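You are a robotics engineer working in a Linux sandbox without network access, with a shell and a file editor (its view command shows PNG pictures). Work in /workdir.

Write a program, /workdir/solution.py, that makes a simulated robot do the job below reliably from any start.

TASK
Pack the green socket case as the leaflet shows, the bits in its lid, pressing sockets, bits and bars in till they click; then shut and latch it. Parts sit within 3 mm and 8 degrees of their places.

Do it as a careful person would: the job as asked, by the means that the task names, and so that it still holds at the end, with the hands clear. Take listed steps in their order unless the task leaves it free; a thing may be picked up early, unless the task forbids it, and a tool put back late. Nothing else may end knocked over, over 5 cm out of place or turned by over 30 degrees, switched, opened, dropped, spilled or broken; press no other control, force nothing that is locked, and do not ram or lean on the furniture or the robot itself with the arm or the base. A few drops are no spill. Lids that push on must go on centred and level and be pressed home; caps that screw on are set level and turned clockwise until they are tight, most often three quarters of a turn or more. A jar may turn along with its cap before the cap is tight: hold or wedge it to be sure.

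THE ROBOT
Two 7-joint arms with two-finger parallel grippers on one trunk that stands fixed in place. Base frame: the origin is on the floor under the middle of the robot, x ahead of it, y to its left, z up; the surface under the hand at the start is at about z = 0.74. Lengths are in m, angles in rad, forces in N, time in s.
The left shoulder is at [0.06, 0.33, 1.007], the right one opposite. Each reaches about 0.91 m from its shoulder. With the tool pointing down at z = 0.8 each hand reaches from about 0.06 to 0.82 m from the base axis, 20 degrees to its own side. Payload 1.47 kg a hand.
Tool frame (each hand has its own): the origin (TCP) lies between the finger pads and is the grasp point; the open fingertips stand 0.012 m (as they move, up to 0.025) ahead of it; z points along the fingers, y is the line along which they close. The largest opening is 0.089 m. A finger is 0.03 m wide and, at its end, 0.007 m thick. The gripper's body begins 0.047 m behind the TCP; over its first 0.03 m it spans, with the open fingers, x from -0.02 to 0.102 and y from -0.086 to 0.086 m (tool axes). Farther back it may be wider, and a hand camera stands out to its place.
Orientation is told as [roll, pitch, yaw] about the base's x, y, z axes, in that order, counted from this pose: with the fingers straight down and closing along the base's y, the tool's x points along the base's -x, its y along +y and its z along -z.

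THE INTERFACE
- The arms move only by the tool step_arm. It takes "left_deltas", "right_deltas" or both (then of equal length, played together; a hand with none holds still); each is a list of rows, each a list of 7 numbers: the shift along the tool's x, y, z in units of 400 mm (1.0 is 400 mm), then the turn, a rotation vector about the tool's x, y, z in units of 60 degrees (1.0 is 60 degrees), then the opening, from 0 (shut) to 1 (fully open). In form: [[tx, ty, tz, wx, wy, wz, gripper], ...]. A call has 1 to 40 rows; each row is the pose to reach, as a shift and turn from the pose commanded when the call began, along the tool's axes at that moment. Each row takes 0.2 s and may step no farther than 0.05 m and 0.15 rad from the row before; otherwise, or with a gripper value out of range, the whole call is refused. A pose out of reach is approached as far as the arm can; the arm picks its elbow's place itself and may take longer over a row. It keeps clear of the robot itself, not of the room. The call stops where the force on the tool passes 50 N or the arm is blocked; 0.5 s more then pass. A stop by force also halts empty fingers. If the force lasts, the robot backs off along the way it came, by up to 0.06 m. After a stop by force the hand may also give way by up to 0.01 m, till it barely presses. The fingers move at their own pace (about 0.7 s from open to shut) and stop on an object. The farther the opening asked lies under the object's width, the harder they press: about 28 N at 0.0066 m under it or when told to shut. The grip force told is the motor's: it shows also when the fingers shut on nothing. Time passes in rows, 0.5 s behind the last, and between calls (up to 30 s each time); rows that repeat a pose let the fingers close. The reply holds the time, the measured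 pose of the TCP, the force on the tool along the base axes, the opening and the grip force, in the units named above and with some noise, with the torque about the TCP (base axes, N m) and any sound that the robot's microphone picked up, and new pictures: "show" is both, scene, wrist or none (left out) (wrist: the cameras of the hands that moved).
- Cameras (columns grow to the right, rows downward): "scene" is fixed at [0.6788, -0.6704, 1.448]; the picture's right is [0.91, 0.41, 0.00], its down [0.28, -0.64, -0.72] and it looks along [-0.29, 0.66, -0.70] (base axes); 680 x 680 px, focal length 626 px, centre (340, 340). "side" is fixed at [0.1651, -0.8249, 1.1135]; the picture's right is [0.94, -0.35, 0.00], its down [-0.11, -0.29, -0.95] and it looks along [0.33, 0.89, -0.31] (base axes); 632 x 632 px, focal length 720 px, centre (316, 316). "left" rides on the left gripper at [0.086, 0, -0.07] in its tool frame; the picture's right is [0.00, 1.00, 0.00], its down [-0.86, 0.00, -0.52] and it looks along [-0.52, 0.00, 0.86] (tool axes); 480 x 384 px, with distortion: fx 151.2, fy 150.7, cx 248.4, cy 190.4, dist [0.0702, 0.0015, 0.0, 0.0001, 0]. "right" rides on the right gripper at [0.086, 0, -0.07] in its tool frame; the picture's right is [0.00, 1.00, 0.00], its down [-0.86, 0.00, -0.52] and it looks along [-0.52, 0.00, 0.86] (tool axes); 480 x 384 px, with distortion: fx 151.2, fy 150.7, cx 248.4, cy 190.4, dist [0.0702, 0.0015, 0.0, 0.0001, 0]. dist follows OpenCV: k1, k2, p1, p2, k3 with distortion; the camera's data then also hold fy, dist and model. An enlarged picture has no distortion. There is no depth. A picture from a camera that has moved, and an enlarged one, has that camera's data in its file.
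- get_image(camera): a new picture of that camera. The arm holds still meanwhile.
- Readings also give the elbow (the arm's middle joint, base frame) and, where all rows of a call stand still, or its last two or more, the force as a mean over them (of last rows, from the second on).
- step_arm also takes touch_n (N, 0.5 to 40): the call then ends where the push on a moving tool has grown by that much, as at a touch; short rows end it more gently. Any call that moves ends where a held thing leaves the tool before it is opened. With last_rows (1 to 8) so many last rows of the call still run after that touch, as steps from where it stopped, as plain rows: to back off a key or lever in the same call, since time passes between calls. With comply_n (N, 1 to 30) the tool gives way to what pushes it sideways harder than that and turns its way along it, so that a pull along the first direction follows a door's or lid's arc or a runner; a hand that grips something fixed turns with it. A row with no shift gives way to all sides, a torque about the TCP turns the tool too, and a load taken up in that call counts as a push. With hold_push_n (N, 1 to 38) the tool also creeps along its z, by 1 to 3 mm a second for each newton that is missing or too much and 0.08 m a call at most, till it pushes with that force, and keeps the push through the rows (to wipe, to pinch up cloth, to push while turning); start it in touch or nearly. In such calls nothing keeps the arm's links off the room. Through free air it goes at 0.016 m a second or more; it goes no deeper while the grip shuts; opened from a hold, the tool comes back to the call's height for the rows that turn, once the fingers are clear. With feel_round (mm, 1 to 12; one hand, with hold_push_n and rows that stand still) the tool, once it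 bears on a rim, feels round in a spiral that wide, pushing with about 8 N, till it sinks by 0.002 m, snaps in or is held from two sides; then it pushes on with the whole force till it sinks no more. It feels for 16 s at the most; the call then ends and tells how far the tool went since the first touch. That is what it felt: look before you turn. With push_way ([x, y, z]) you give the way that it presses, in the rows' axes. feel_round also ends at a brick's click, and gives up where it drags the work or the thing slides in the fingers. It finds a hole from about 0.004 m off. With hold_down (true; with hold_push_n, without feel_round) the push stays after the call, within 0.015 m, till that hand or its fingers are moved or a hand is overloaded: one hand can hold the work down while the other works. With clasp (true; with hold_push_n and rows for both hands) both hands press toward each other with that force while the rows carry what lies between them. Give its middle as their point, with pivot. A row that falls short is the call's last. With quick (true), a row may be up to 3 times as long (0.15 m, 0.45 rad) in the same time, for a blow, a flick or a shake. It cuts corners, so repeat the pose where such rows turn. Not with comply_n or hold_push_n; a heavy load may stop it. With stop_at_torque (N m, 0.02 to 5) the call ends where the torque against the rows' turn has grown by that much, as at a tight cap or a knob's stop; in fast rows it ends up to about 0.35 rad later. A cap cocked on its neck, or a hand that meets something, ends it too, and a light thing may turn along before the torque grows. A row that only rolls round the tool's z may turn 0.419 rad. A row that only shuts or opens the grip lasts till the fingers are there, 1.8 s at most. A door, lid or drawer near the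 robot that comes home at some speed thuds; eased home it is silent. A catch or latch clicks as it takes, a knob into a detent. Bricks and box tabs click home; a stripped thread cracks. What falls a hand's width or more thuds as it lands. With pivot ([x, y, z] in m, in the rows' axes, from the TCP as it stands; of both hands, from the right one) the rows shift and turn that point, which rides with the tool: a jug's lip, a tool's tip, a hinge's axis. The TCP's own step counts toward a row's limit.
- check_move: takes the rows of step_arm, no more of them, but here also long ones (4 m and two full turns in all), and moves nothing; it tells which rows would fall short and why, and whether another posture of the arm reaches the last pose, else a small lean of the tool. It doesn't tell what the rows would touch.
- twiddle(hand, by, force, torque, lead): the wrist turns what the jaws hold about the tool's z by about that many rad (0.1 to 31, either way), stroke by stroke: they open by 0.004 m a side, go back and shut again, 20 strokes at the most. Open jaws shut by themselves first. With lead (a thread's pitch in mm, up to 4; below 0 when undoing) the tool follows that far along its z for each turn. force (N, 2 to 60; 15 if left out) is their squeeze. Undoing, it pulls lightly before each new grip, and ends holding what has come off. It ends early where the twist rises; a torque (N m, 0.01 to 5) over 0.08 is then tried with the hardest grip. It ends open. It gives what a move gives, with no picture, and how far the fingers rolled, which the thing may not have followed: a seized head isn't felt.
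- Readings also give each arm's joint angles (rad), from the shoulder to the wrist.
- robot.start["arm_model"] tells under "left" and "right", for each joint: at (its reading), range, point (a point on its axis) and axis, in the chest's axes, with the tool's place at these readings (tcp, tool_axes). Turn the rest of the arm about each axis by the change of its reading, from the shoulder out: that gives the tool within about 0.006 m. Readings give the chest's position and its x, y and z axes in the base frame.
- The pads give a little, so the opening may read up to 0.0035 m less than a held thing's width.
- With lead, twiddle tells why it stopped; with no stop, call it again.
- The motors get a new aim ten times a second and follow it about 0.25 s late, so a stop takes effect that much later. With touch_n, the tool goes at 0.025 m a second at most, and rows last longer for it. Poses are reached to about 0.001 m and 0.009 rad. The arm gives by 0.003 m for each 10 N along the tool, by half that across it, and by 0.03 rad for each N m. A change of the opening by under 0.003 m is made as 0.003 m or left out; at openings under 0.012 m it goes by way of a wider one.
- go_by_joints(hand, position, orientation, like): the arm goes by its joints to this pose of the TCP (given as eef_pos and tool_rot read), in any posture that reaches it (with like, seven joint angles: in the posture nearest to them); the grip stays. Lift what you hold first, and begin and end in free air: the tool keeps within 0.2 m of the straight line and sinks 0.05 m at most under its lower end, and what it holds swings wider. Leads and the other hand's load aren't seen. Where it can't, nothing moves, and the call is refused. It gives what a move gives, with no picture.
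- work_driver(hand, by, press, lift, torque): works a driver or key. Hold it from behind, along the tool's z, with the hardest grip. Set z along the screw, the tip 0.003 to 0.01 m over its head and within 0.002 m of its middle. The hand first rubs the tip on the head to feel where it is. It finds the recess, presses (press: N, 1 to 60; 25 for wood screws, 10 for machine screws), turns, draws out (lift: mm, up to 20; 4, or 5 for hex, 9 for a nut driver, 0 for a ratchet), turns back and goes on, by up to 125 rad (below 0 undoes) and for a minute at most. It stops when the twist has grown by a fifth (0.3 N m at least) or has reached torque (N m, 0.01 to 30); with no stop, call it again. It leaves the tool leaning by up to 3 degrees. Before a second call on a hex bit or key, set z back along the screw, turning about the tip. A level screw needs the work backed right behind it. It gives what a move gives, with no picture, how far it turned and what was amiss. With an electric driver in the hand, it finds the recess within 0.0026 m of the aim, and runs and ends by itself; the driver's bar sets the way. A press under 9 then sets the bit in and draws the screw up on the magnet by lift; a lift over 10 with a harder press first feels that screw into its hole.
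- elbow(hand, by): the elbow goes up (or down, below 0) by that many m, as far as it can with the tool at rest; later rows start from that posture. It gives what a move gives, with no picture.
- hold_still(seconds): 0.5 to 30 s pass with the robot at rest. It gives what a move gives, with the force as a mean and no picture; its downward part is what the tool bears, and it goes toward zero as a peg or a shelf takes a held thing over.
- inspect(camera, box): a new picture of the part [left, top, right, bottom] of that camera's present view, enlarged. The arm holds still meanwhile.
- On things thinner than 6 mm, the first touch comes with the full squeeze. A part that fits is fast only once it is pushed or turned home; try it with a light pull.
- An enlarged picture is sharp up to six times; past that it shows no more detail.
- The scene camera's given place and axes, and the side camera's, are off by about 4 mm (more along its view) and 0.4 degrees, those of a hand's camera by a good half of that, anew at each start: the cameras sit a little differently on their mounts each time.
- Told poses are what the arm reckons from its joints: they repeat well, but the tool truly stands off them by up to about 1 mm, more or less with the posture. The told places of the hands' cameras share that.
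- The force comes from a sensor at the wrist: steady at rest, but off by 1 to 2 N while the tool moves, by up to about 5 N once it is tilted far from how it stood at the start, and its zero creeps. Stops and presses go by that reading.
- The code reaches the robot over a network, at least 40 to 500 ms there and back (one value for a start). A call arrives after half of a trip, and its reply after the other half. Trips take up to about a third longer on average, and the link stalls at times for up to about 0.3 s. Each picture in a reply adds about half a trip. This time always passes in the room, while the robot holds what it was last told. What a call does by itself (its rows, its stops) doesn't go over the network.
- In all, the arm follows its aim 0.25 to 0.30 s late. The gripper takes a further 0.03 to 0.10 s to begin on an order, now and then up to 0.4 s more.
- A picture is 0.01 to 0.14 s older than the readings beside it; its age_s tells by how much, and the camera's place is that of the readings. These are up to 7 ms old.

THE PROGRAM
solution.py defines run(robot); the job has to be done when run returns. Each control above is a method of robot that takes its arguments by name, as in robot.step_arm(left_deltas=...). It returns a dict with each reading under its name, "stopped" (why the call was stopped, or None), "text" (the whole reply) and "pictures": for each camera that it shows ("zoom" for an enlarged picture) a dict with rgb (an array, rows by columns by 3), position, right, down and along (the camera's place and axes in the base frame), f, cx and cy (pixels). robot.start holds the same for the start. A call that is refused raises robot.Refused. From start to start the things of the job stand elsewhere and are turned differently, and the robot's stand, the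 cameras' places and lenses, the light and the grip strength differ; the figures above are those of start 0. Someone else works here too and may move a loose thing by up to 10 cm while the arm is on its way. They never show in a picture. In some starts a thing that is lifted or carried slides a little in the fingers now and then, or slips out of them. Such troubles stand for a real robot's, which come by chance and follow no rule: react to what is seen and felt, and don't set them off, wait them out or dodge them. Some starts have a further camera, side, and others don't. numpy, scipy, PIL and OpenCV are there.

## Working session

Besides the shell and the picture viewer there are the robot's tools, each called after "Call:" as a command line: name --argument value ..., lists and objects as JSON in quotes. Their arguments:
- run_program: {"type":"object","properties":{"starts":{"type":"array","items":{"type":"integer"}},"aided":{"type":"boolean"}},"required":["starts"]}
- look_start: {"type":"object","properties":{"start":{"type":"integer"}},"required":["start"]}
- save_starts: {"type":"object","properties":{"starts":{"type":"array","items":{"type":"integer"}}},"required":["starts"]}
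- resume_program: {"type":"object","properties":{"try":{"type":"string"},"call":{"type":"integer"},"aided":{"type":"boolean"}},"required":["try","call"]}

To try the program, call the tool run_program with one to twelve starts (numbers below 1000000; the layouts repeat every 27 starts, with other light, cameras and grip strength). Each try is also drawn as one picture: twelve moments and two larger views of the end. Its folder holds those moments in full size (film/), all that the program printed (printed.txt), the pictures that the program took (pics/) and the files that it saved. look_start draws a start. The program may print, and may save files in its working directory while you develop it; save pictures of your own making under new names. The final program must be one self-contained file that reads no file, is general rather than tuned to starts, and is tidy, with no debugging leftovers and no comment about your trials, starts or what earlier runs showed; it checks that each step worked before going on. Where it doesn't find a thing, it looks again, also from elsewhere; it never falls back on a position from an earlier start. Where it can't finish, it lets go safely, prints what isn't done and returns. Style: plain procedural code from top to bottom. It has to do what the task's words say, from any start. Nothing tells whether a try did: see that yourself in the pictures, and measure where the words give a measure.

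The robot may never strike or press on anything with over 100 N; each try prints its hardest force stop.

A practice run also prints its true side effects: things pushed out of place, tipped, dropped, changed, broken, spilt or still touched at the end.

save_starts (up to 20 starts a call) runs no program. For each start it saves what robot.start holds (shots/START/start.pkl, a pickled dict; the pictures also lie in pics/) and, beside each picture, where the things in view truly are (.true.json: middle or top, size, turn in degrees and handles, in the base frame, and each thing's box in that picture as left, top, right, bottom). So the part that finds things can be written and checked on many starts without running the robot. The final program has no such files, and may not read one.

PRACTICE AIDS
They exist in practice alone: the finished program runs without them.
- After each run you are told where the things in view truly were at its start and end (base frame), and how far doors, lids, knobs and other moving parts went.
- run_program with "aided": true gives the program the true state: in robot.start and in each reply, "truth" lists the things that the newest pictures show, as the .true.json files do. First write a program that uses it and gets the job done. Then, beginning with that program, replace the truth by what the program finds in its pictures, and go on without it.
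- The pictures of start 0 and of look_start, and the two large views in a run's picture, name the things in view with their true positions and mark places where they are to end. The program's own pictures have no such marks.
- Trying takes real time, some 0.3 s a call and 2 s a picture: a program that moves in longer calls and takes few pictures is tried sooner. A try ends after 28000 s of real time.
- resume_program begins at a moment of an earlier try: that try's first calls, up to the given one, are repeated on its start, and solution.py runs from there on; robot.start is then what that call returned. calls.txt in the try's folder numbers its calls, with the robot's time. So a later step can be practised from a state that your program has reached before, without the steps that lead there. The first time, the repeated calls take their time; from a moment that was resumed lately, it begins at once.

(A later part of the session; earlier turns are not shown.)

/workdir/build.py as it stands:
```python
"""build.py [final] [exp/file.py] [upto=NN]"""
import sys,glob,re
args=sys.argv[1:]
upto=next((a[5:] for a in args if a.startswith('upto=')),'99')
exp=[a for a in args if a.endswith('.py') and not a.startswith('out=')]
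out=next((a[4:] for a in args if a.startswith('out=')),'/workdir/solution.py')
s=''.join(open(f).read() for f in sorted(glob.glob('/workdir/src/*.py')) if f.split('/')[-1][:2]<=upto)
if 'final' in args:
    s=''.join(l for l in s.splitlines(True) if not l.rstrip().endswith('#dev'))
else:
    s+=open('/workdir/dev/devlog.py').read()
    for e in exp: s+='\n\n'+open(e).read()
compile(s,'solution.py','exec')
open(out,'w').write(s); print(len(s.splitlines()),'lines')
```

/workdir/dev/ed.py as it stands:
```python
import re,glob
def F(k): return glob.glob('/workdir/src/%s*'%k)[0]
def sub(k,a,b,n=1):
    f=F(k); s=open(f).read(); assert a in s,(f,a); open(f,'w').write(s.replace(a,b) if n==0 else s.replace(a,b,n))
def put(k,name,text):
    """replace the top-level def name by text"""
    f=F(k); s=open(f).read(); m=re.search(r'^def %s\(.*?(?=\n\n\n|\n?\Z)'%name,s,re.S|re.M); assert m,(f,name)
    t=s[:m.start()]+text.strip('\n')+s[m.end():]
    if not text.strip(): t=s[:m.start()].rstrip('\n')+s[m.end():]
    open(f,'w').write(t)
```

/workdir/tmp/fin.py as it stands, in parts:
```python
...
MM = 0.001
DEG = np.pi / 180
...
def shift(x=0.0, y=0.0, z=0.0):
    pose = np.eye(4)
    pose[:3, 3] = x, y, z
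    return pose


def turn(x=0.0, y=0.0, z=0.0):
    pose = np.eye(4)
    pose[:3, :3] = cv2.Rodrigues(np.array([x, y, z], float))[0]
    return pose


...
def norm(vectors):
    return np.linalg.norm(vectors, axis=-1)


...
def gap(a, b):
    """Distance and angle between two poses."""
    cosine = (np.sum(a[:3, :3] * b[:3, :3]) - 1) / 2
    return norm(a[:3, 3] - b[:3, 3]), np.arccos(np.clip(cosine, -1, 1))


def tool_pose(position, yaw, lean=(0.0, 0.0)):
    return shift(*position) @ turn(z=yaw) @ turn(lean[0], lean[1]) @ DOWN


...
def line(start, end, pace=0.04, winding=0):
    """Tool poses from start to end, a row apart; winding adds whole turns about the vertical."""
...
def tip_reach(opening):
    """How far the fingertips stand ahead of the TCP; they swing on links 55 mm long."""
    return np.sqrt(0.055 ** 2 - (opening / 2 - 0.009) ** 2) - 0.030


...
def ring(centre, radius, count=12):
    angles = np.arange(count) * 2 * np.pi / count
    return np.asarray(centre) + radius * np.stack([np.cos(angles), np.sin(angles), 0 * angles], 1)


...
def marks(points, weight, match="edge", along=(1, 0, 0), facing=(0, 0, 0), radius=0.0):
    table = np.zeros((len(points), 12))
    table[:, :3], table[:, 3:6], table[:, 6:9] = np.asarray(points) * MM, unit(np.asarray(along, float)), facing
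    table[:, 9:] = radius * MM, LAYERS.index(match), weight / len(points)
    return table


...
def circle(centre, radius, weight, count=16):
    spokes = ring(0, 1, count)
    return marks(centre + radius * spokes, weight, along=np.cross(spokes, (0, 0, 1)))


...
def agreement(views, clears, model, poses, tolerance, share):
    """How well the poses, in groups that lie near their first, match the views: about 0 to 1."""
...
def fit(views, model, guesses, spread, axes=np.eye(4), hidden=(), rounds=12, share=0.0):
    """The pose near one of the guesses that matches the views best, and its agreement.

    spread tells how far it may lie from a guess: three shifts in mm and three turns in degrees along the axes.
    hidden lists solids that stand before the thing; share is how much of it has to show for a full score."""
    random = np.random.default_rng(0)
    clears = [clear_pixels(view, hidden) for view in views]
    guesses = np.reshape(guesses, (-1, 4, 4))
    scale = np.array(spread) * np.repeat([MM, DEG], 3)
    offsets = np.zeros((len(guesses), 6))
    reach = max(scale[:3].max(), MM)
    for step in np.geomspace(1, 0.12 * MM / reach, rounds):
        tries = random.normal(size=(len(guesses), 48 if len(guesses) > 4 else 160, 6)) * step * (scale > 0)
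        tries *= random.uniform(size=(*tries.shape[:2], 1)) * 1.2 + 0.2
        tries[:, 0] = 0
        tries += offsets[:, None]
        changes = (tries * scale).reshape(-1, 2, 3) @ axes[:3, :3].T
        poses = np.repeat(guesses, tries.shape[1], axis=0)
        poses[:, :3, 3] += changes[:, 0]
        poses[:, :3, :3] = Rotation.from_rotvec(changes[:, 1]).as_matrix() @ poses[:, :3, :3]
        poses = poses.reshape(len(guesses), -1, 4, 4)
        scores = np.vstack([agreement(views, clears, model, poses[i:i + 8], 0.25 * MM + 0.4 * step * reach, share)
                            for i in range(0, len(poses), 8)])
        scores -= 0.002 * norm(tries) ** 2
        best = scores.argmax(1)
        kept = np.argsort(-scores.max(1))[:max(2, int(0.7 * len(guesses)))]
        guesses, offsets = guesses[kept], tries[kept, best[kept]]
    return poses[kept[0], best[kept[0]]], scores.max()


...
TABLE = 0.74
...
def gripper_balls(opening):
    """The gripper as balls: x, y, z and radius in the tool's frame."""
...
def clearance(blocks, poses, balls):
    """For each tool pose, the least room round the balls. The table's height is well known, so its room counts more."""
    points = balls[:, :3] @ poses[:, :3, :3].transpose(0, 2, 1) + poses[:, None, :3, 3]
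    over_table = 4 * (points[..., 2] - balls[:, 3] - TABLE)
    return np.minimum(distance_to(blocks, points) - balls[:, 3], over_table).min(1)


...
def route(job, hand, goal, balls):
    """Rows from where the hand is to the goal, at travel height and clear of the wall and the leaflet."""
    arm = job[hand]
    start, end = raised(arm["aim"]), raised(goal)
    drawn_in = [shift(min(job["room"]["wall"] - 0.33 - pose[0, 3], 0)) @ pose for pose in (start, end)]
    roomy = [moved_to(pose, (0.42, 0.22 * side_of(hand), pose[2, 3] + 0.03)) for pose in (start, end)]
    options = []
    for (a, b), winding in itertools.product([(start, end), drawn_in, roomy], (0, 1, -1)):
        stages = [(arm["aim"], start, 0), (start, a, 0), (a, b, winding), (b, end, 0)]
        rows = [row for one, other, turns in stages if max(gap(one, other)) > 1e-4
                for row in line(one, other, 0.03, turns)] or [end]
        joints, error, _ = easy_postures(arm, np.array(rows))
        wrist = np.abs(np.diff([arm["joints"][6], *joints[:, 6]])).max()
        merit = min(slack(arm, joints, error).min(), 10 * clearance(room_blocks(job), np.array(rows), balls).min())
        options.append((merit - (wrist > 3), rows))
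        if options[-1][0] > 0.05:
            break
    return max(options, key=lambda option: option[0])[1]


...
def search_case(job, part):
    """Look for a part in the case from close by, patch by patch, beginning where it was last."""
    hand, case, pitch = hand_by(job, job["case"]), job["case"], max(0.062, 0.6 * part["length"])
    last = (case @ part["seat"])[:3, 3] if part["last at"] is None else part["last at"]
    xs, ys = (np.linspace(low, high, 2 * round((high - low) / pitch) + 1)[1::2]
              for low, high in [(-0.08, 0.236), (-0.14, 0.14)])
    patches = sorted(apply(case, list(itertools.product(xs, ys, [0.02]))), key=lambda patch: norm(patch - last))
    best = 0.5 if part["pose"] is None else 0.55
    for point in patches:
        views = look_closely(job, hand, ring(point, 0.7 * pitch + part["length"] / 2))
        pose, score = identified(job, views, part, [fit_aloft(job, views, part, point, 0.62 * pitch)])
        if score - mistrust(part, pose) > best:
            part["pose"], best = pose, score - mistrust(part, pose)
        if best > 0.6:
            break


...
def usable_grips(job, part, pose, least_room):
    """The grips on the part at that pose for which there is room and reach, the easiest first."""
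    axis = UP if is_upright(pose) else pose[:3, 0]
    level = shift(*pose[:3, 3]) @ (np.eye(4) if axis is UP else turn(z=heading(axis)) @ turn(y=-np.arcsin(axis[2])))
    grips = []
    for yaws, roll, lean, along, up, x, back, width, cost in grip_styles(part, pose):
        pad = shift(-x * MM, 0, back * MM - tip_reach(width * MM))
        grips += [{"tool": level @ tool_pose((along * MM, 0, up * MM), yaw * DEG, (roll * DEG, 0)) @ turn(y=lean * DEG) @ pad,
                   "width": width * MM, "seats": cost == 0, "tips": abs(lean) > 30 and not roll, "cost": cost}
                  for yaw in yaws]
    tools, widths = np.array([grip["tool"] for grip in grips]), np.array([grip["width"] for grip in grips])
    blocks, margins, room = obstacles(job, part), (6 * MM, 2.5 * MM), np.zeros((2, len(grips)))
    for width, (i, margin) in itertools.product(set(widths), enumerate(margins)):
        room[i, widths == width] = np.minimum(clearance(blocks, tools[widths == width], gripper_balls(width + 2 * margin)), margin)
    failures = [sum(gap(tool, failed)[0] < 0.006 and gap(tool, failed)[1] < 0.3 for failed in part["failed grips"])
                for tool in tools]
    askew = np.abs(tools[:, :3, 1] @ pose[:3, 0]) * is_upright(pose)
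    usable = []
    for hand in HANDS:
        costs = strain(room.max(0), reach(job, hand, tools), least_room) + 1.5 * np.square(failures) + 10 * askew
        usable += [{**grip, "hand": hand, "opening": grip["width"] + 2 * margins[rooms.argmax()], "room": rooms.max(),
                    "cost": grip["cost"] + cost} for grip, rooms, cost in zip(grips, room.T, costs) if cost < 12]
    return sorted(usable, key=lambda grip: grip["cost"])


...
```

```bash
cd /workdir && cat src/40_things.py src/45_finding.py
```

```text
# ---------------------------------------------------------------- the things of the job, in mm
# A part's x runs along it: toward a socket's hexagon, a bit's or bar's tip, the ratchet's handle.
# The case's origin is on the table under the middle of its tray, with x toward the hinge.

SOCKETS = [(10, "red", 17), (11, "orange", 18), (12, "yellow", 18.5), (13, "green", 19),
           (14, "blue", 20.5), (15, "purple", 22), (17, "pink", 24), (19, "white", 26)]
BITS = ["red", "orange", "yellow", "green", "blue", "purple", "white"]
PEGS = [110.1, 79.85, 49.3, 18.4, -12.55, -43.9, -75.4, -107.2]
BIT_CLIPS = [105, 70, 35, 0, -35, -70, -105]


def band(x0, x1, radius, colour):
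    rims = [hoop(x0, radius, 2), hoop(x1, radius, 2)]
    if colour == "white":
        return np.vstack([*rims, hoop((x0 + x1) / 2, radius, 2, colour),
                          *[flanks(x0, x1, 0.6 * radius, -2, stray, 4) for stray in ("cloth", "shell")]])
    inside = [hoop(x, radius, 1.5, colour, count=12) for x in (x0 + 1, (x0 + x1) / 2, x1 - 1)]
    beside = [hoop(x, radius, -1.5, colour, count=12) for x in (x0 - 1.2, x1 + 1.2)]
    return np.vstack([*rims, *inside, *beside, flanks(x0, x1, radius + 1.2, -2, colour, 4)])


def socket_model(size, colour, radius):
    return np.vstack([flanks(-14, 14, radius, 3), band(-3, 10.7, radius, colour),
                      hoop(-14.3, radius, 1), hoop(14.3, radius, 1),
                      hoop(-15, radius - 0.6, 1, face=-1), hoop(15, radius - 0.6, 1.5, face=1),
                      hoop(-15, 3, 0.5, "dark", -1, 6), hoop(-15, 5.2, 0.7, face=-1),
                      hoop(15, 0.53 * size, 0.7, face=1)])


def bit_model(colour):
    return np.vstack([flanks(-24, 0, 8.6, 3), band(-16, -1, 8.6, colour), hoop(-24.3, 8.5, 1.5),
                      hoop(-25, 7.9, 0.5, face=-1), hoop(-25, 3, 0.3, "dark", -1, 6),
                      flanks(7, 13, 3.6, 0.7, count=3), flanks(15, 22, 2.7, 0.7, count=3),
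                      flanks(8, 23, 1, 1.5, "dark", 5), flanks(12, 23, 7, -0.7, "dark", 3)])


def bar_model(length):
    end = length / 2
    outline = [flanks(1 - end, 18 - end, 8.5, 2.5), flanks(21 - end, 23 - end, 7.2, 0.5, count=2),
               flanks(27 - end, -5, 5.7, end / 60), flanks(-3, 11, 6, 0.5, count=4),
               flanks(14, end - 13, 5.7, end / 50), flanks(end - 9, end - 1, 4.9, 0.8, count=3)]
    crosswise = [hoop(0.5 - end, 8.4, 2.5), hoop(-end, 7.9, 0.5, face=-1), hoop(-end, 3, 0.3, "dark", -1, 6),
                 hoop(25.2 - end, 5.7, 1.5), hoop(-4, 5.9, 1), hoop(12, 5.9, 1.2), hoop(end - 11.7, 5.6, 2),
                 hoop(end - 0.3, 4.9, 2)]
    not_there = [*[flanks(-end, end, 1.5, -2, stray) for stray in ("dark", "cloth", "shell")],
                 flanks(end + 7, end + 18, 5.7, -1, count=4), flanks(-end - 18, -end - 7, 5.7, -1, count=4)]
    return np.vstack(outline + crosswise + not_there)


def ratchet_model():
    handle = np.vstack([flanks(22, 92, 9.7, 2, count=10), flanks(22, 92, 5, 1, "dark"), hoop(14.5, 10.4, 2, "red"),
                        hoop(11.4, 10.4, 1.5), hoop(17.9, 10.4, 1.5)])
    handle[:, 2] -= 3.3 * MM
    return np.vstack([handle, circle((-85.5, 0, 3), 15.7, 1.5), circle((-85.5, 0, 3.5), 11.7, 2),
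                      marks(ring((-85.5, 0, 3.5), 9.5), 1, "dark"),
                      *[stroke((-55, y, -1), (8, y, -1), 0.7, 10) for y in (-5.7, 5.7)]])


def model_on_table(part, pose):
    """The part on the table, where a standing socket is little more than a ring that hides the cloth."""
    if part["kind"] == "socket" and is_upright(pose):
        return np.vstack([part["model"], hoop(15, part["width"] / MM / 2 - 1.5, -2, "cloth", 1, 12)])
    return part["model"]


def model_in_case(part):
    """The part against the case's dark floor, where its bare metal stands out and its dark stretches don't."""
    model, radius, end = part["model"], part["width"] / MM / 2, part["length"] / MM / 2
    if part["kind"] == "bar":
        bare = [flanks(2 - end, end - 2, 2, 6, "chrome", 12), flanks(2 - end, 16 - end, 6.5, 1.5, "chrome", 4)]
    elif part["kind"] == "ratchet":
        bare = [flanks(-70, 8, 1.5, 5, "chrome", 12)]
    else:
        places, front = ((-12, -9, -6, 12.7), 15) if part["kind"] == "socket" else ((-23, -20.5, -18), 1)
        bare = [hoop(x, radius, 5 / len(places), "chrome", count=12) for x in places]
        bare += [hoop(-end, radius - 2, 1.25, "chrome", -1, 12), hoop(front, radius - 1.5, 1.25, "chrome", 1, 12)]
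        if part["colour"] == "white":
            bare += [flanks(2 - end, front - 2, radius + 1.5, -7, "chrome"),
                     flanks(-end - 3, front + 3, 0.9 * radius, -4, "chrome", 2)]
    return np.vstack([model[model[:, 10] != LAYERS.index("dark")], *bare])


def seat_marks(part):
    """What shows at a part's place in the case: the part itself, or what is printed there."""
    x, y, _ = part["seat"][:3, 3] / MM
    end, half = part["length"] / MM / 2, part["width"] / MM / 2
    if part["seated"]:
        return placed(part["model"][part["model"][:, 11] > 0], part["seat"], 0.04 if part["kind"] == "bit" else 0.2)
    if part["kind"] == "socket":
        return np.vstack([circle((x, y, 5), half + 1.6, 1.5), marks(ring((x, y, 5), half - 0.5, 6), 0.7, part["colour"])])
    if part["kind"] == "bit":
        return frame(157, 181, y - 3.7, y + 3.7, 5, 0.7, 2)
    stretches = [(6.2, 55, -15), (10.2, -23, -80)] if part["kind"] == "ratchet" else [(5.7, y + end - 26, y - end + 30)]
    rows = [stroke((x + side, y0, 5), (x + side, y1, 5), 0.5) for half, y0, y1 in stretches for side in (half, -half)]
    return np.vstack([*rows, stroke((x - 4, y - end, 5), (x + 4, y - end, 5), 0.3, 2)])


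def case_model(parts):
    rows = [patch(np.linspace(-55, 215, 10), (-133, 133), 27, 1, "shell"),
            patch((-72, 72, 84, 228), np.linspace(-110, 110, 6), 27, 1, "shell"), *map(seat_marks, parts)]
    for y, colour in zip(BIT_CLIPS, BITS):
        rows += [frame(99.7, 119.7, y - 15, y + 15, 5, 1.5), patch((101.5, 118), (y - 10, y + 10), 5, 0.7, colour)]
    for side, (inset, z) in itertools.product((1, -1), [(1.1, 27), (9.5, 5)]):
        x, y = 78 + side * (153 - inset), side * (136 - inset)
        rows += [stroke((middle - 50, y, z), (middle + 50, y, z), 0.4, 6, (0, -side, 0)) for middle in (0, 156)]
        if x < 0 or z == 5:
            rows += [stroke((x, -110, z), (x, 110, z), 0.8, 12, (-side, 0, 0.3))]
    return np.vstack(rows)


def shut_case_model():
    """The green top of the lid and its yellow and black label."""
    return np.vstack([frame(-34, 38, -75, 75, 54.5, 8, 10), stroke((-8, -70, 54.5), (-8, 70, 54.5), 2, 10),
                      patch((-5, 35), np.linspace(-71, 71, 6), 54.5, 1.5, "yellow"),
                      patch(np.linspace(-60, 60, 5), (-120, -80, 80, 120), 54, 2, "shell")])


def finger_model(opening):
    tip, rows = tip_reach(opening) / MM, []
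    for side in (1, -1):
        pad, plate, back = side * (opening / MM / 2 + np.array([0, 2, 6.2]))
        rows += [stroke((-15, pad, tip - 30), (-15, pad, tip - 6), 1, 10),
                 stroke((-10, pad, tip - 1), (10, pad, tip - 1), 1, 10),
                 stroke((16, back, tip - 16), (16, back, tip - 5), 1, 10),
                 stroke((15, plate, tip - 1.4), (15, back, tip - 1.4), 0.7)]
    return np.vstack(rows)


def new_part(name, kind, colour, model, length, width, rest, seat, facing, slope=0.0):
    """rest and slope tell how it lies on the table, seat and facing how it sits in the case."""
    return {"name": name, "kind": kind, "colour": colour, "model": model, "length": length * MM, "width": width * MM,
            "rest": shift(z=rest * MM) @ turn(y=slope * DEG), "seat": shift(*np.multiply(seat, MM)) @ facing,
            "pose": None, "score": 0, "last at": None, "seated": False, "failed grips": [], "not at": []}


def leaflet_parts():
    """The parts in the order in which the leaflet packs them."""
    upright, rightward = turn(y=-90 * DEG), turn(z=-90 * DEG)
    parts = [new_part(f"{size} mm socket", "socket", colour, socket_model(size, colour, width / 2),
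                      30, width, width / 2, (47, y, 20), upright) for (size, colour, width), y in zip(SOCKETS, PEGS)]
    parts += [new_part("long bar", "bar", "white", bar_model(150), 150, 17, 7.25, (-3, 47, 16), rightward, 1.3),
              new_part("short bar", "bar", "white", bar_model(75), 75, 17, 7.45, (-3, -82.1, 16), rightward, 3.5),
              new_part("ratchet", "ratchet", "red", ratchet_model(), 203, 26, 13, (-47, -6, 19), rightward)]
    return parts + [new_part(f"{colour} bit", "bit", colour, bit_model(colour), 50, 17.3, 8.6, (156, y, 17), np.eye(4))
                    for colour, y in zip(BITS, BIT_CLIPS)]


def box_corners(low, high):
    return np.array(list(itertools.product(*zip(low, high)))) * MM


def finger_solids(view):
    """The fingers that stand in a view, by their corners."""
    tip, half = tip_reach(view["width"]) / MM, view["width"] / MM / 2
    boxes = [box_corners((-17, half - 1, tip - 45), (17, half + 7.5, tip + 1)),
             box_corners((-9, half, tip - 60), (9, half + 15, tip - 6))]
    return [apply(view["tool"], corners * (1, side, 1)) for corners in boxes for side in (1, -1)]


def part_solid(part, pose, margin=1.5):
    """The corners of a prism round the part."""
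    spokes = np.roll(ring(0, part["width"] / 2 + margin * MM), 1, axis=1)
    end = np.array([part["length"] / 2 + margin * MM, 0, 0])
    return apply(pose, np.vstack([spokes - end, spokes + end]))


def known_solids(job):
    return [part_solid(part, part["pose"], 5) for part in job["parts"] if part["pose"] is not None]


def off_case(case, point):
    """How far the point lies outside the open case; below 0 if inside."""
    x, y, _ = apply(inverse(case), point)
    return max(abs(x - 0.078) - 0.153, abs(y) - 0.136)


def is_upright(pose):
    return abs(pose[2, 0]) > 0.7


def is_aloft(part, pose):
    """Whether the part at that pose is off the table: in the case, or leaning on it."""
    return pose[2, 3] > TABLE + (part["length"] / 2 if is_upright(pose) else part["rest"][2, 3]) + 0.1 * MM


def may_hide(case, view, point):
    """Whether the case can stand between the camera and a point beside it."""
    x, y, _ = apply(inverse(case), [view["camera"][:3, 3], point]).T
    return not (x.max() < -0.075 or x.min() > 0.266 or y.max() < -0.136 or y.min() > 0.136)


def case_solids(case):
    """The open case, the tabs on its lid and its latch flap, by their corners."""
    boxes = [((-76, -137, 0), (234, 137, 28)), ((234, -96, 10), (240, 96, 28)), ((234, -25, 20), (266, 25, 34))]
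    return [apply(case, box_corners(low, high)) for low, high in boxes]


def white_label(case):
    return apply(case, box_corners((98, BIT_CLIPS[-1] - 17, 5), (122, BIT_CLIPS[-1] + 17, 5)))


# ---------------------------------------------------------------- finding things on the table

TABLE = 0.74
CELL = 2 * MM
GRID = np.dstack(np.meshgrid(np.arange(0.2, 0.98, CELL), np.arange(-0.72, 0.72, CELL), [TABLE], indexing="ij"))
# The bare bars mirror what they lie on, so less of their outline shows.
MIRROR_ALLOWANCE = 1.2


def from_above(view, image, height):
    """The image laid onto the grid at that height over the table."""
    pixels = np.float32(project(view, GRID + (0, 0, height))[0])
    return cv2.remap(np.float32(image), pixels, None, cv2.INTER_LINEAR)


def blobs(mask, closing, least_area):
    """The grid points of each patch in the mask, the largest first; sizes in mm."""
    disc = cv2.getStructuringElement(cv2.MORPH_ELLIPSE, (int(closing * MM / CELL) | 1,) * 2)
    labels, _ = ndimage.label(cv2.morphologyEx(np.uint8(mask), cv2.MORPH_CLOSE, disc))
    areas = np.bincount(labels.ravel())[1:] * (CELL / MM) ** 2
    return [GRID[labels == i + 1] for i in np.argsort(-areas) if areas[i] >= least_area]


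def spots(views, name, hidden=(), height=0.012):
    """Where any of the views shows that layer."""
    shown = [layer(view, name) * clear_pixels(view, [*hidden, *finger_solids(view)]) for view in views]
    return np.any([from_above(view, image, height) > 127 for view, image in zip(views, shown)], axis=0)


def mosaic(views):
    """One top view of the table, with the exposures evened out."""
    total, cover = np.zeros(GRID.shape, np.float32), np.full(GRID.shape[:2], 1e-6, np.float32)
    for view in views:
        colours = from_above(view, balanced(view), 0)
        inside = from_above(view, clear_pixels(view, finger_solids(view)), 0) > 0.99
        common = inside & (cover > 0.5) & (colours.max(2) < 220) & (colours.min(2) > 15)
        gain = np.median(total[common, 1] / cover[common] / colours[common, 1]) if common.sum() > 50 else 1
        total += colours * (gain * inside)[..., None]
        cover += inside
    total /= cover[..., None]
    return {"rgb": total * 255 / total.max(), "cast": np.ones(3), "layers": {}}


def find_room(views):
    """The cloth's corners, the wall's distance and the foot of the leaflet that leans on the wall."""
    top = mosaic(views)
    saturation, plain = np.float32(layer(top, "hsv")[..., 1]), np.float32(layer(top, "plain"))
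    blue = (layer(top, "cloth") > 127) & (ndimage.white_tophat(saturation, 15) > 0.08)
    cloths = blobs(blue, 20, 8000)
    if not cloths:
        raise Setback("the table is not in view")
    low, high = np.percentile(np.vstack(cloths), [0.5, 99.5], axis=0)
    on_cloth = np.all((GRID >= low - 0.01) & (GRID <= high + 0.01), axis=2)
    beside = np.all((GRID >= low - (-0.05, 0.05, 0)) & (GRID <= high + 0.05), axis=2) & ~on_cloth
    behind = (GRID[..., 0] > high[0] - 0.08) & ~ndimage.binary_closing(blue & on_cloth, np.ones((11, 11)))
    ys = GRID[0, (GRID[0, :, 1] > low[1]) & (GRID[0, :, 1] < high[1]), 1]

    def pale_from(ratio):
        """For each y, the x from which things are that much paler than the table."""
        level = np.median(plain[beside])
        pale = plain > min(ratio * level, (level + np.percentile(plain[behind], 80)) / 2)
        patches = blobs(ndimage.binary_opening(pale & behind, np.ones((3, 3))), 10, 5000)
        if not patches:
            raise Setback("the wall is not in view")
        points = np.vstack(patches)
        return np.array([points[points[:, 1] == y, 0].min(initial=GRID[-1, 0, 0]) for y in ys])

    ends = pale_from(1.55)
    wall = np.percentile(ends, 60) - 0.004
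    near = ndimage.binary_opening(ndimage.binary_closing(ends < wall - 0.04, np.ones(41)), np.ones(25))
    leaflet = (np.percentile(pale_from(1.35)[near], 20), ys[near].max()) if near.any() else None
    return {"cloth": (low, high), "wall": wall, "leaflet": leaflet}


def views_of(views, point, radius):
    """The views that show the place, grouped by where they were taken from; the nearest group first."""
    groups = {}
    for view in sorted(views, key=lambda view: norm(view["camera"][:3, 3] - point)):
        pixels = project(view, np.vstack([ring(point, radius), ring(point, radius / 3)]))[0]
        if np.all((pixels > 0) & (pixels < view["rgb"].shape[1::-1]), axis=1).mean() > 0.2:
            eye = next((eye for eye in groups if norm(view["camera"][:3, 3] - eye) < 0.01), None)
            groups.setdefault(eye or tuple(view["camera"][:3, 3]), []).append(view)
    return list(groups.values())


def find_case(job, views, hidden=()):
    """The pose of the open case, from two of its coloured labels or discs that lie the right way apart; or None."""
    prints = [(colour, (109.7, y)) for colour, y in zip(BITS[:-1], BIT_CLIPS)]
    prints += [(colour, (47, y)) for (_, colour, _), y in zip(SOCKETS[:-1], PEGS)]
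    seen = {colour: [points.mean(0)[:2] for points in blobs(spots(views, colour, hidden, 0.005), 8, 120)[:8]]
            for colour, _ in prints}
    matches = [(np.multiply(place, MM), point) for colour, place in prints for point in seen[colour]]
    guesses = [shift(*p, TABLE) @ turn(z=heading(q - p) - heading(b - a)) @ shift(*-a)
               for (a, p), (b, q) in itertools.combinations(matches, 2)
               if norm(b - a) > 0.02 and abs(norm(q - p) - norm(b - a)) < 0.005]
    guesses.sort(key=lambda guess: -sum(norm(apply(guess, (*a, 0))[:2] - p) < 0.007 for a, p in matches))
    for group in views_of(views, apply(guesses[0], (0.1, 0, 0)), 0.1) if guesses else ():
        pose, score = fit(group, case_model(job["parts"]), guesses[:12], (3, 3, 0, 0, 0, 1.5),
                          hidden=[*hidden, *finger_solids(group[0])])
        log("case score %.2f" % score)  #dev
        if score > 0.42:
            return pose
    return None


def find_shut_case(views):
    """The pose of the shut case, from its lid and the label on it; or None."""
    for points in blobs(spots(views, "shell", height=0.054), 20, 15000)[:1]:
        corners = cv2.boxPoints(cv2.minAreaRect(np.float32(points[:, :2] / MM))) * MM
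        short = min(corners[1] - corners[0], corners[2] - corners[1], key=norm)
        guess = shift(*corners.mean(0), TABLE) @ turn(z=heading(short * np.sign(short[0])))
        group = views_of(views, guess[:3, 3], 0.08)[0]
        pose, score = fit(group, shut_case_model(), [guess] * 12, (6, 6, 0, 0, 0, 2), hidden=finger_solids(group[0]),
                          share=0.5)
        log("shut case", fmt(pose[:3, 3]), "%.1f deg score %.2f" % (heading(pose[:, 0]) / DEG, score))  #dev
        if score > 0.4:
            return pose
    return None


def resting_poses(part, point, doubt):
    """Groups of poses in which the part lies or stands on the table, with its colour that near to the point."""
    yaws = np.arange(0, 360, 20 if part["length"] < 0.07 else 10) * DEG
    lying = [shift(*point[:2], TABLE) @ turn(z=yaw) @ shift(along - colour_offset(part)) @ part["rest"]
             for yaw in yaws for along in np.linspace(-doubt, doubt, round(doubt / 0.009) + 1)]
    ends = (-90, 90) if part["kind"] == "socket" else (-90,) if part["length"] < 0.08 else ()
    standing = [[shift(*point[:2], TABLE + part["length"] / 2) @ turn(y=way * DEG)] * 8 for way in ends]
    return [lying, *standing]


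def slid_along(part, pose):
    """The lying part moved along itself, and turned end for end."""
    level = pose @ inverse(part["rest"])
    return [level @ shift(along) @ turn(z=yaw) @ part["rest"]
            for along in np.linspace(-0.25, 0.25, 9) * part["length"] for yaw in (0, np.pi)]


def best_of(fits, point):
    return max(fits, key=lambda found: found[1], default=(shift(*point), 0))


def fixed_blocks(job):
    """The case's walls and floors and the seated parts."""
    return case_blocks(job["case"])[3:9] + part_blocks([part for part in job["parts"] if part["seated"]])


def runs_through(blocks, part, pose):
    return distance_to(blocks, part_balls(part, pose)[:, :3]).min() < 0.001


def fit_on_table(job, views, part, point):
    """The best pose of a part that rests on the table with its colour near the point, and its agreement."""
    hidden = [solid for view in views for solid in finger_solids(view)]
    behind_case = any(may_hide(job["case"], view, point) for view in views)
    tucked_in = behind_case and off_case(job["case"], point) < 0.04
    hidden += case_solids(job["case"]) if behind_case else []
    doubt = (0.4 if tucked_in else 0.18) * part["length"] if part["colour"] == "white" else 0
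    options = {"spread": (4, 4, 0, 0, 0, 7), "hidden": hidden, "share": 0.7 if tucked_in else 0.8}
    fits = [fit(views, model_on_table(part, poses[0]), poses, **options) for poses in resting_poses(part, point, doubt)]
    if part["kind"] == "bar" and fits[0][1] > 0.25:
        fits.append(fit(views, part["model"], slid_along(part, fits[0][0]), **options))
    pose, score = best_of([found for found in fits if not runs_through(fixed_blocks(job), part, found[0])], point)
    return pose, score * (MIRROR_ALLOWANCE if part["kind"] == "bar" else 1)


def attitudes(part):
    """Evenly spread ways in which the part may be turned about its colour spot when it rests on other things."""
    step, lowest, highest = {"socket": (18, -90, 90), "bit": (18, -54, 90)}.get(part["kind"], (5, -15, 15))
    if part["name"] == "short bar":
        step, lowest, highest = 10, -40, 90
    return np.array([turn(z=yaw) @ turn(y=-slope) @ shift(-colour_offset(part))
                     for slope in np.arange(lowest, highest + 1, step) * DEG
                     for yaw in np.linspace(0, 2 * np.pi, max(round(360 * np.cos(slope) / step), 1), endpoint=False)])


def fit_aloft(job, views, part, point, doubt):
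    """The best pose of a part that rests in or on the case with its colour that near to the point, and its agreement."""
    model, blocks, steps = model_in_case(part), fixed_blocks(job), np.arange(-doubt, doubt + MM, 0.003)
    hidden = [solid for view in views for solid in finger_solids(view)]
    hidden += [white_label(job["case"])] if part["name"] == "white bit" else []
    places = np.array(list(itertools.product(point[0] + steps, point[1] + steps, TABLE + np.arange(13, 46, 5) * MM)))
    likely = distance_to(blocks, places) > 0.005
    for view in views:
        pixels, depth = project(view, places)
        size = int(part["width"] * view["f"] / depth.mean()) + 1
        shown = cv2.blur(np.maximum(layer(view, part["colour"]), layer(view, "chrome")), (size, size))
        likely &= shown.ravel()[pixel_index(view, pixels)] > 38
    if not likely.any():
        return best_of([], point)
    places, rough = np.vstack([places[likely].mean(0), places[likely]]), []
    clears = [clear_pixels(view, hidden) for view in views]
    for attitude in attitudes(part):
        poses = np.repeat(attitude[None], len(places), axis=0)
        poses[:, :3, 3] += places
        over_floor = poses[:, 2, 3] - abs(attitude[2, 0]) * part["length"] / 2 > TABLE + 0.003
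        scores = agreement(views, clears, model[::2], poses[None], 1.5 * MM, 0.6)[0] * over_floor
        rough.append((poses[scores.argmax()], scores.max()))
    guesses = [pose for pose, _ in sorted(rough, key=lambda found: -found[1])]
    spread = (1.5, 1.5, 2.5, *[min(5, 0.25 / part["length"])] * 3)
    fits = [fit(views, model, guesses[first:60:4], spread, hidden=hidden, share=0.6) for first in range(4)]
    fits += [fit(views, model, [pose] * 6, spread, hidden=hidden, share=0.6) for pose, _ in fits]
    return best_of([found for found in fits if distance_to(blocks, colour_spot(part, found[0])) > 0.004], point)


def colour_offset(part):
    """How far ahead of a part's middle the patch lies by which it is noticed."""
    return 0.0 if part["colour"] == "white" else {"socket": 0.004, "bit": -0.008, "ratchet": 0.014}[part["kind"]]


def colour_spot(part, pose):
    return apply(pose, (colour_offset(part), 0, 0))


def middles(mask, closing, least_area):
    return [points[norm(points - (points.min(0) + points.max(0)) / 2).argmin()]
            for points in blobs(mask, closing, least_area)]


def mistrust(part, pose):
    """How much less a match counts where the part has been sought in vain."""
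    return 0.12 * sum(norm(pose[:3, 3] - place) < max(0.02, part["length"] / 2) for place in part["not at"])


def match_parts(job, views, parts, places, least):
    """Share the places out among the parts so that they match best; those that match that well get their poses."""
    merits, poses = np.zeros((len(parts), min(len(places), 18))), {}
    for i, j in np.ndindex(*merits.shape):
        for group in views_of(views, places[j], parts[i]["length"] / 2)[:2]:
            pose, score = fit_on_table(job, group, parts[i], places[j])
            if score - mistrust(parts[i], pose) - least > merits[i, j]:
                merits[i, j], poses[i, j] = score - mistrust(parts[i], pose) - least, pose
    parts and log("match", *["%s %s" % (p["name"], fmt(np.where(s > 0, s + least, 0), 100, 0)) for p, s in zip(parts, merits)])  #dev
    while merits.any():
        for (i, j), pose in poses.items():
            if parts[i]["pose"] is not None or runs_through(part_blocks(job["parts"]), parts[i], pose):
                merits[i, j] = 0
        pairs = zip(*optimize.linear_sum_assignment(-merits ** 2))
        i, j = max(pairs, key=lambda pair: merits[pair] * parts[pair[0]]["length"])
        if merits[i, j] > 0:
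            parts[i]["pose"], parts[i]["score"] = poses[i, j], least + merits[i, j]


def missing(job, colour=None):
    return [part for part in job["parts"] if part["pose"] is None and colour in (None, part["colour"])]


def merged(places, more):
    """The places, and those of the further ones that lie apart from them."""
    for place in more:
        places = places if any(norm((place - each)[:2]) < 0.018 for each in places) else [*places, place]
    return places


def find_parts(job, views):
    """Find the parts that lie on the table: by their colours, then the rest by their shapes."""
    room, shell = job["room"], case_solids(job["case"])
    for part in job["parts"]:
        if part["pose"] is not None and not part["seated"]:
            part["last at"], part["pose"] = colour_spot(part, part["pose"]), None
    low, high = room["cloth"]
    table = (GRID[..., 0] > low[0] - 0.04) & (GRID[..., 0] < room["wall"] - 0.005)
    if room["leaflet"]:
        table &= (GRID[..., 0] < room["leaflet"][0] - 0.014) | (GRID[..., 1] > room["leaflet"][1] + 0.02)
    undecided = []
    for colour in HUES:
        parts = missing(job, colour)
        places = middles(spots(views, colour, shell + known_solids(job)) & table, 8, 60) if parts else []
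        match_parts(job, views, parts, places, 0.45)
        if missing(job, colour):
            undecided += [colour_spot(part, part["pose"]) for part in parts if part["pose"] is not None]
            for part in parts:
                part["pose"] = None
    table &= ~ndimage.binary_dilation(ndimage.binary_opening(spots(views, "floor"), iterations=5), iterations=5)
    table &= GRID[..., 0] < room["wall"] - 0.02
    clear_of_edges = table & np.all((GRID > low - (0.008, 0.18, 1)) & (GRID < high + 0.18), axis=2)
    likely = merged(undecided, [part["last at"] for part in missing(job) if part["last at"] is not None])
    for region, thinnest, least in [(clear_of_edges, 2, 0.52), (clear_of_edges, 2, 0.45), (table, 3, 0.38)]:
        if missing(job):
            mask = ndimage.binary_closing(spots(views, "busy", shell + known_solids(job)) & region, iterations=2)
            mask = ndimage.binary_opening(ndimage.binary_fill_holes(mask), iterations=thinnest)
            places = [place for place in merged(likely, middles(mask, 4, 220)) if off_case(job["case"], place) > -0.005]
            match_parts(job, views, missing(job), places, least)
```

```bash
cd /workdir && timeout 60 python3 dev/check.py /workdir/tmp/fin.py all; awk 'length>120{print FILENAME": "FNR": "$0}' tmp/fin.py; python3 build.py && timeout 60 python3 dev/check.py
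```

```text
shadows reach in fit
shadows other in route
shadows patch in search_case
long [565, 851, 1472, 1478, 1533, 2044]
checked
tmp/fin.py: 565:         return np.vstack([circle((x, y, 5), half + 1.6, 1.5), marks(ring((x, y, 5), half - 0.5, 6), 0.7, part["colour"])])
tmp/fin.py: 851:     """The best pose of a part that rests in or on the case with its colour that near to the point, and its agreement."""
tmp/fin.py: 1472:         grips += [{"tool": level @ tool_pose((along * MM, 0, up * MM), yaw * DEG, (roll * DEG, 0)) @ turn(y=lean * DEG) @ pad,
tmp/fin.py: 1478:         room[i, widths == width] = np.minimum(clearance(blocks, tools[widths == width], gripper_balls(width + 2 * margin)), margin)
tmp/fin.py: 1533:             moves = np.array([shift(*place[:2], TABLE) @ turn(z=yaw * DEG) for place in places for yaw in range(0, 360, 30)])
tmp/fin.py: 2044:     """Draw the case nearer if its lid is in the way or the part's clip is out of reach; free a part that is hemmed in."""
2368 lines
checked
```

```bash
cd /workdir && cat > tmp/e34.py <<'EOF'
import sys; sys.path.insert(0,'dev')
from ed import *
sub('40','''        return np.vstack([circle((x, y, 5), half + 1.6, 1.5), marks(ring((x, y, 5), half - 0.5, 6), 0.7, part["colour"])])''',
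'''        disc = marks(ring((x, y, 5), half - 0.5, 6), 0.7, part["colour"])
        return np.vstack([circle((x, y, 5), half + 1.6, 1.5), disc])''')
sub('45','''"""The best pose of a part that rests in or on the case with its colour that near to the point, and its agreement."""''',
'''"""The best pose of a part in or on the case with its colour that near to the point, and its agreement."""''')
sub('60','''        pad = shift(-x * MM, 0, back * MM - tip_reach(width * MM))
        grips += [{"tool": level @ tool_pose((along * MM, 0, up * MM), yaw * DEG, (roll * DEG, 0)) @ turn(y=lean * DEG) @ pad,''',
'''        pad = turn(y=lean * DEG) @ shift(-x * MM, 0, back * MM - tip_reach(width * MM))
        grips += [{"tool": level @ tool_pose((along * MM, 0, up * MM), yaw * DEG, (roll * DEG, 0)) @ pad,''')
sub('60','''        room[i, widths == width] = np.minimum(clearance(blocks, tools[widths == width], gripper_balls(width + 2 * margin)), margin)''',
'''        alike = widths == width
        room[i, alike] = np.minimum(clearance(blocks, tools[alike], gripper_balls(width + 2 * margin)), margin)''')
sub('60','''            moves = np.array([shift(*place[:2], TABLE) @ turn(z=yaw * DEG) for place in places for yaw in range(0, 360, 30)])''',
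'''            moves = np.array([shift(*place[:2], TABLE) @ turn(z=yaw * DEG)
                              for place in places for yaw in range(0, 360, 30)])''')
sub('80','''"""Draw the case nearer if its lid is in the way or the part's clip is out of reach; free a part that is hemmed in."""''',
'''"""Draw the case nearer if its lid is in the way or a clip is out of reach; free a part that is hemmed in."""''')
sub('35','''    reach = max(scale[:3].max(), MM)
    for step in np.geomspace(1, 0.12 * MM / reach, rounds):''','''    extent = max(scale[:3].max(), MM)
    for step in np.geomspace(1, 0.12 * MM / extent, rounds):''')
sub('35','0.4 * step * reach, share)','0.4 * step * extent, share)')
sub('50','''        rows = [row for one, other, turns in stages if max(gap(one, other)) > 1e-4
                for row in line(one, other, 0.03, turns)] or [end]''','''        rows = [row for here, there, turns in stages if max(gap(here, there)) > 1e-4
                for row in line(here, there, 0.03, turns)] or [end]''')
sub('55','key=lambda patch: norm(patch - last))','key=lambda point: norm(point - last))')
EOF
timeout 20 python3 tmp/e34.py && python3 build.py final out=tmp/fin.py && timeout 60 python3 dev/check.py /workdir/tmp/fin.py all; python3 build.py && timeout 60 python3 dev/check.py; for s in 245 246 255 256 257 258 261 267 268 252; do echo -n "$((s%27)) "; done
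```

```text
2266 lines
long []
checked
2371 lines
checked
2 3 12 13 14 15 18 24 25 9 
```

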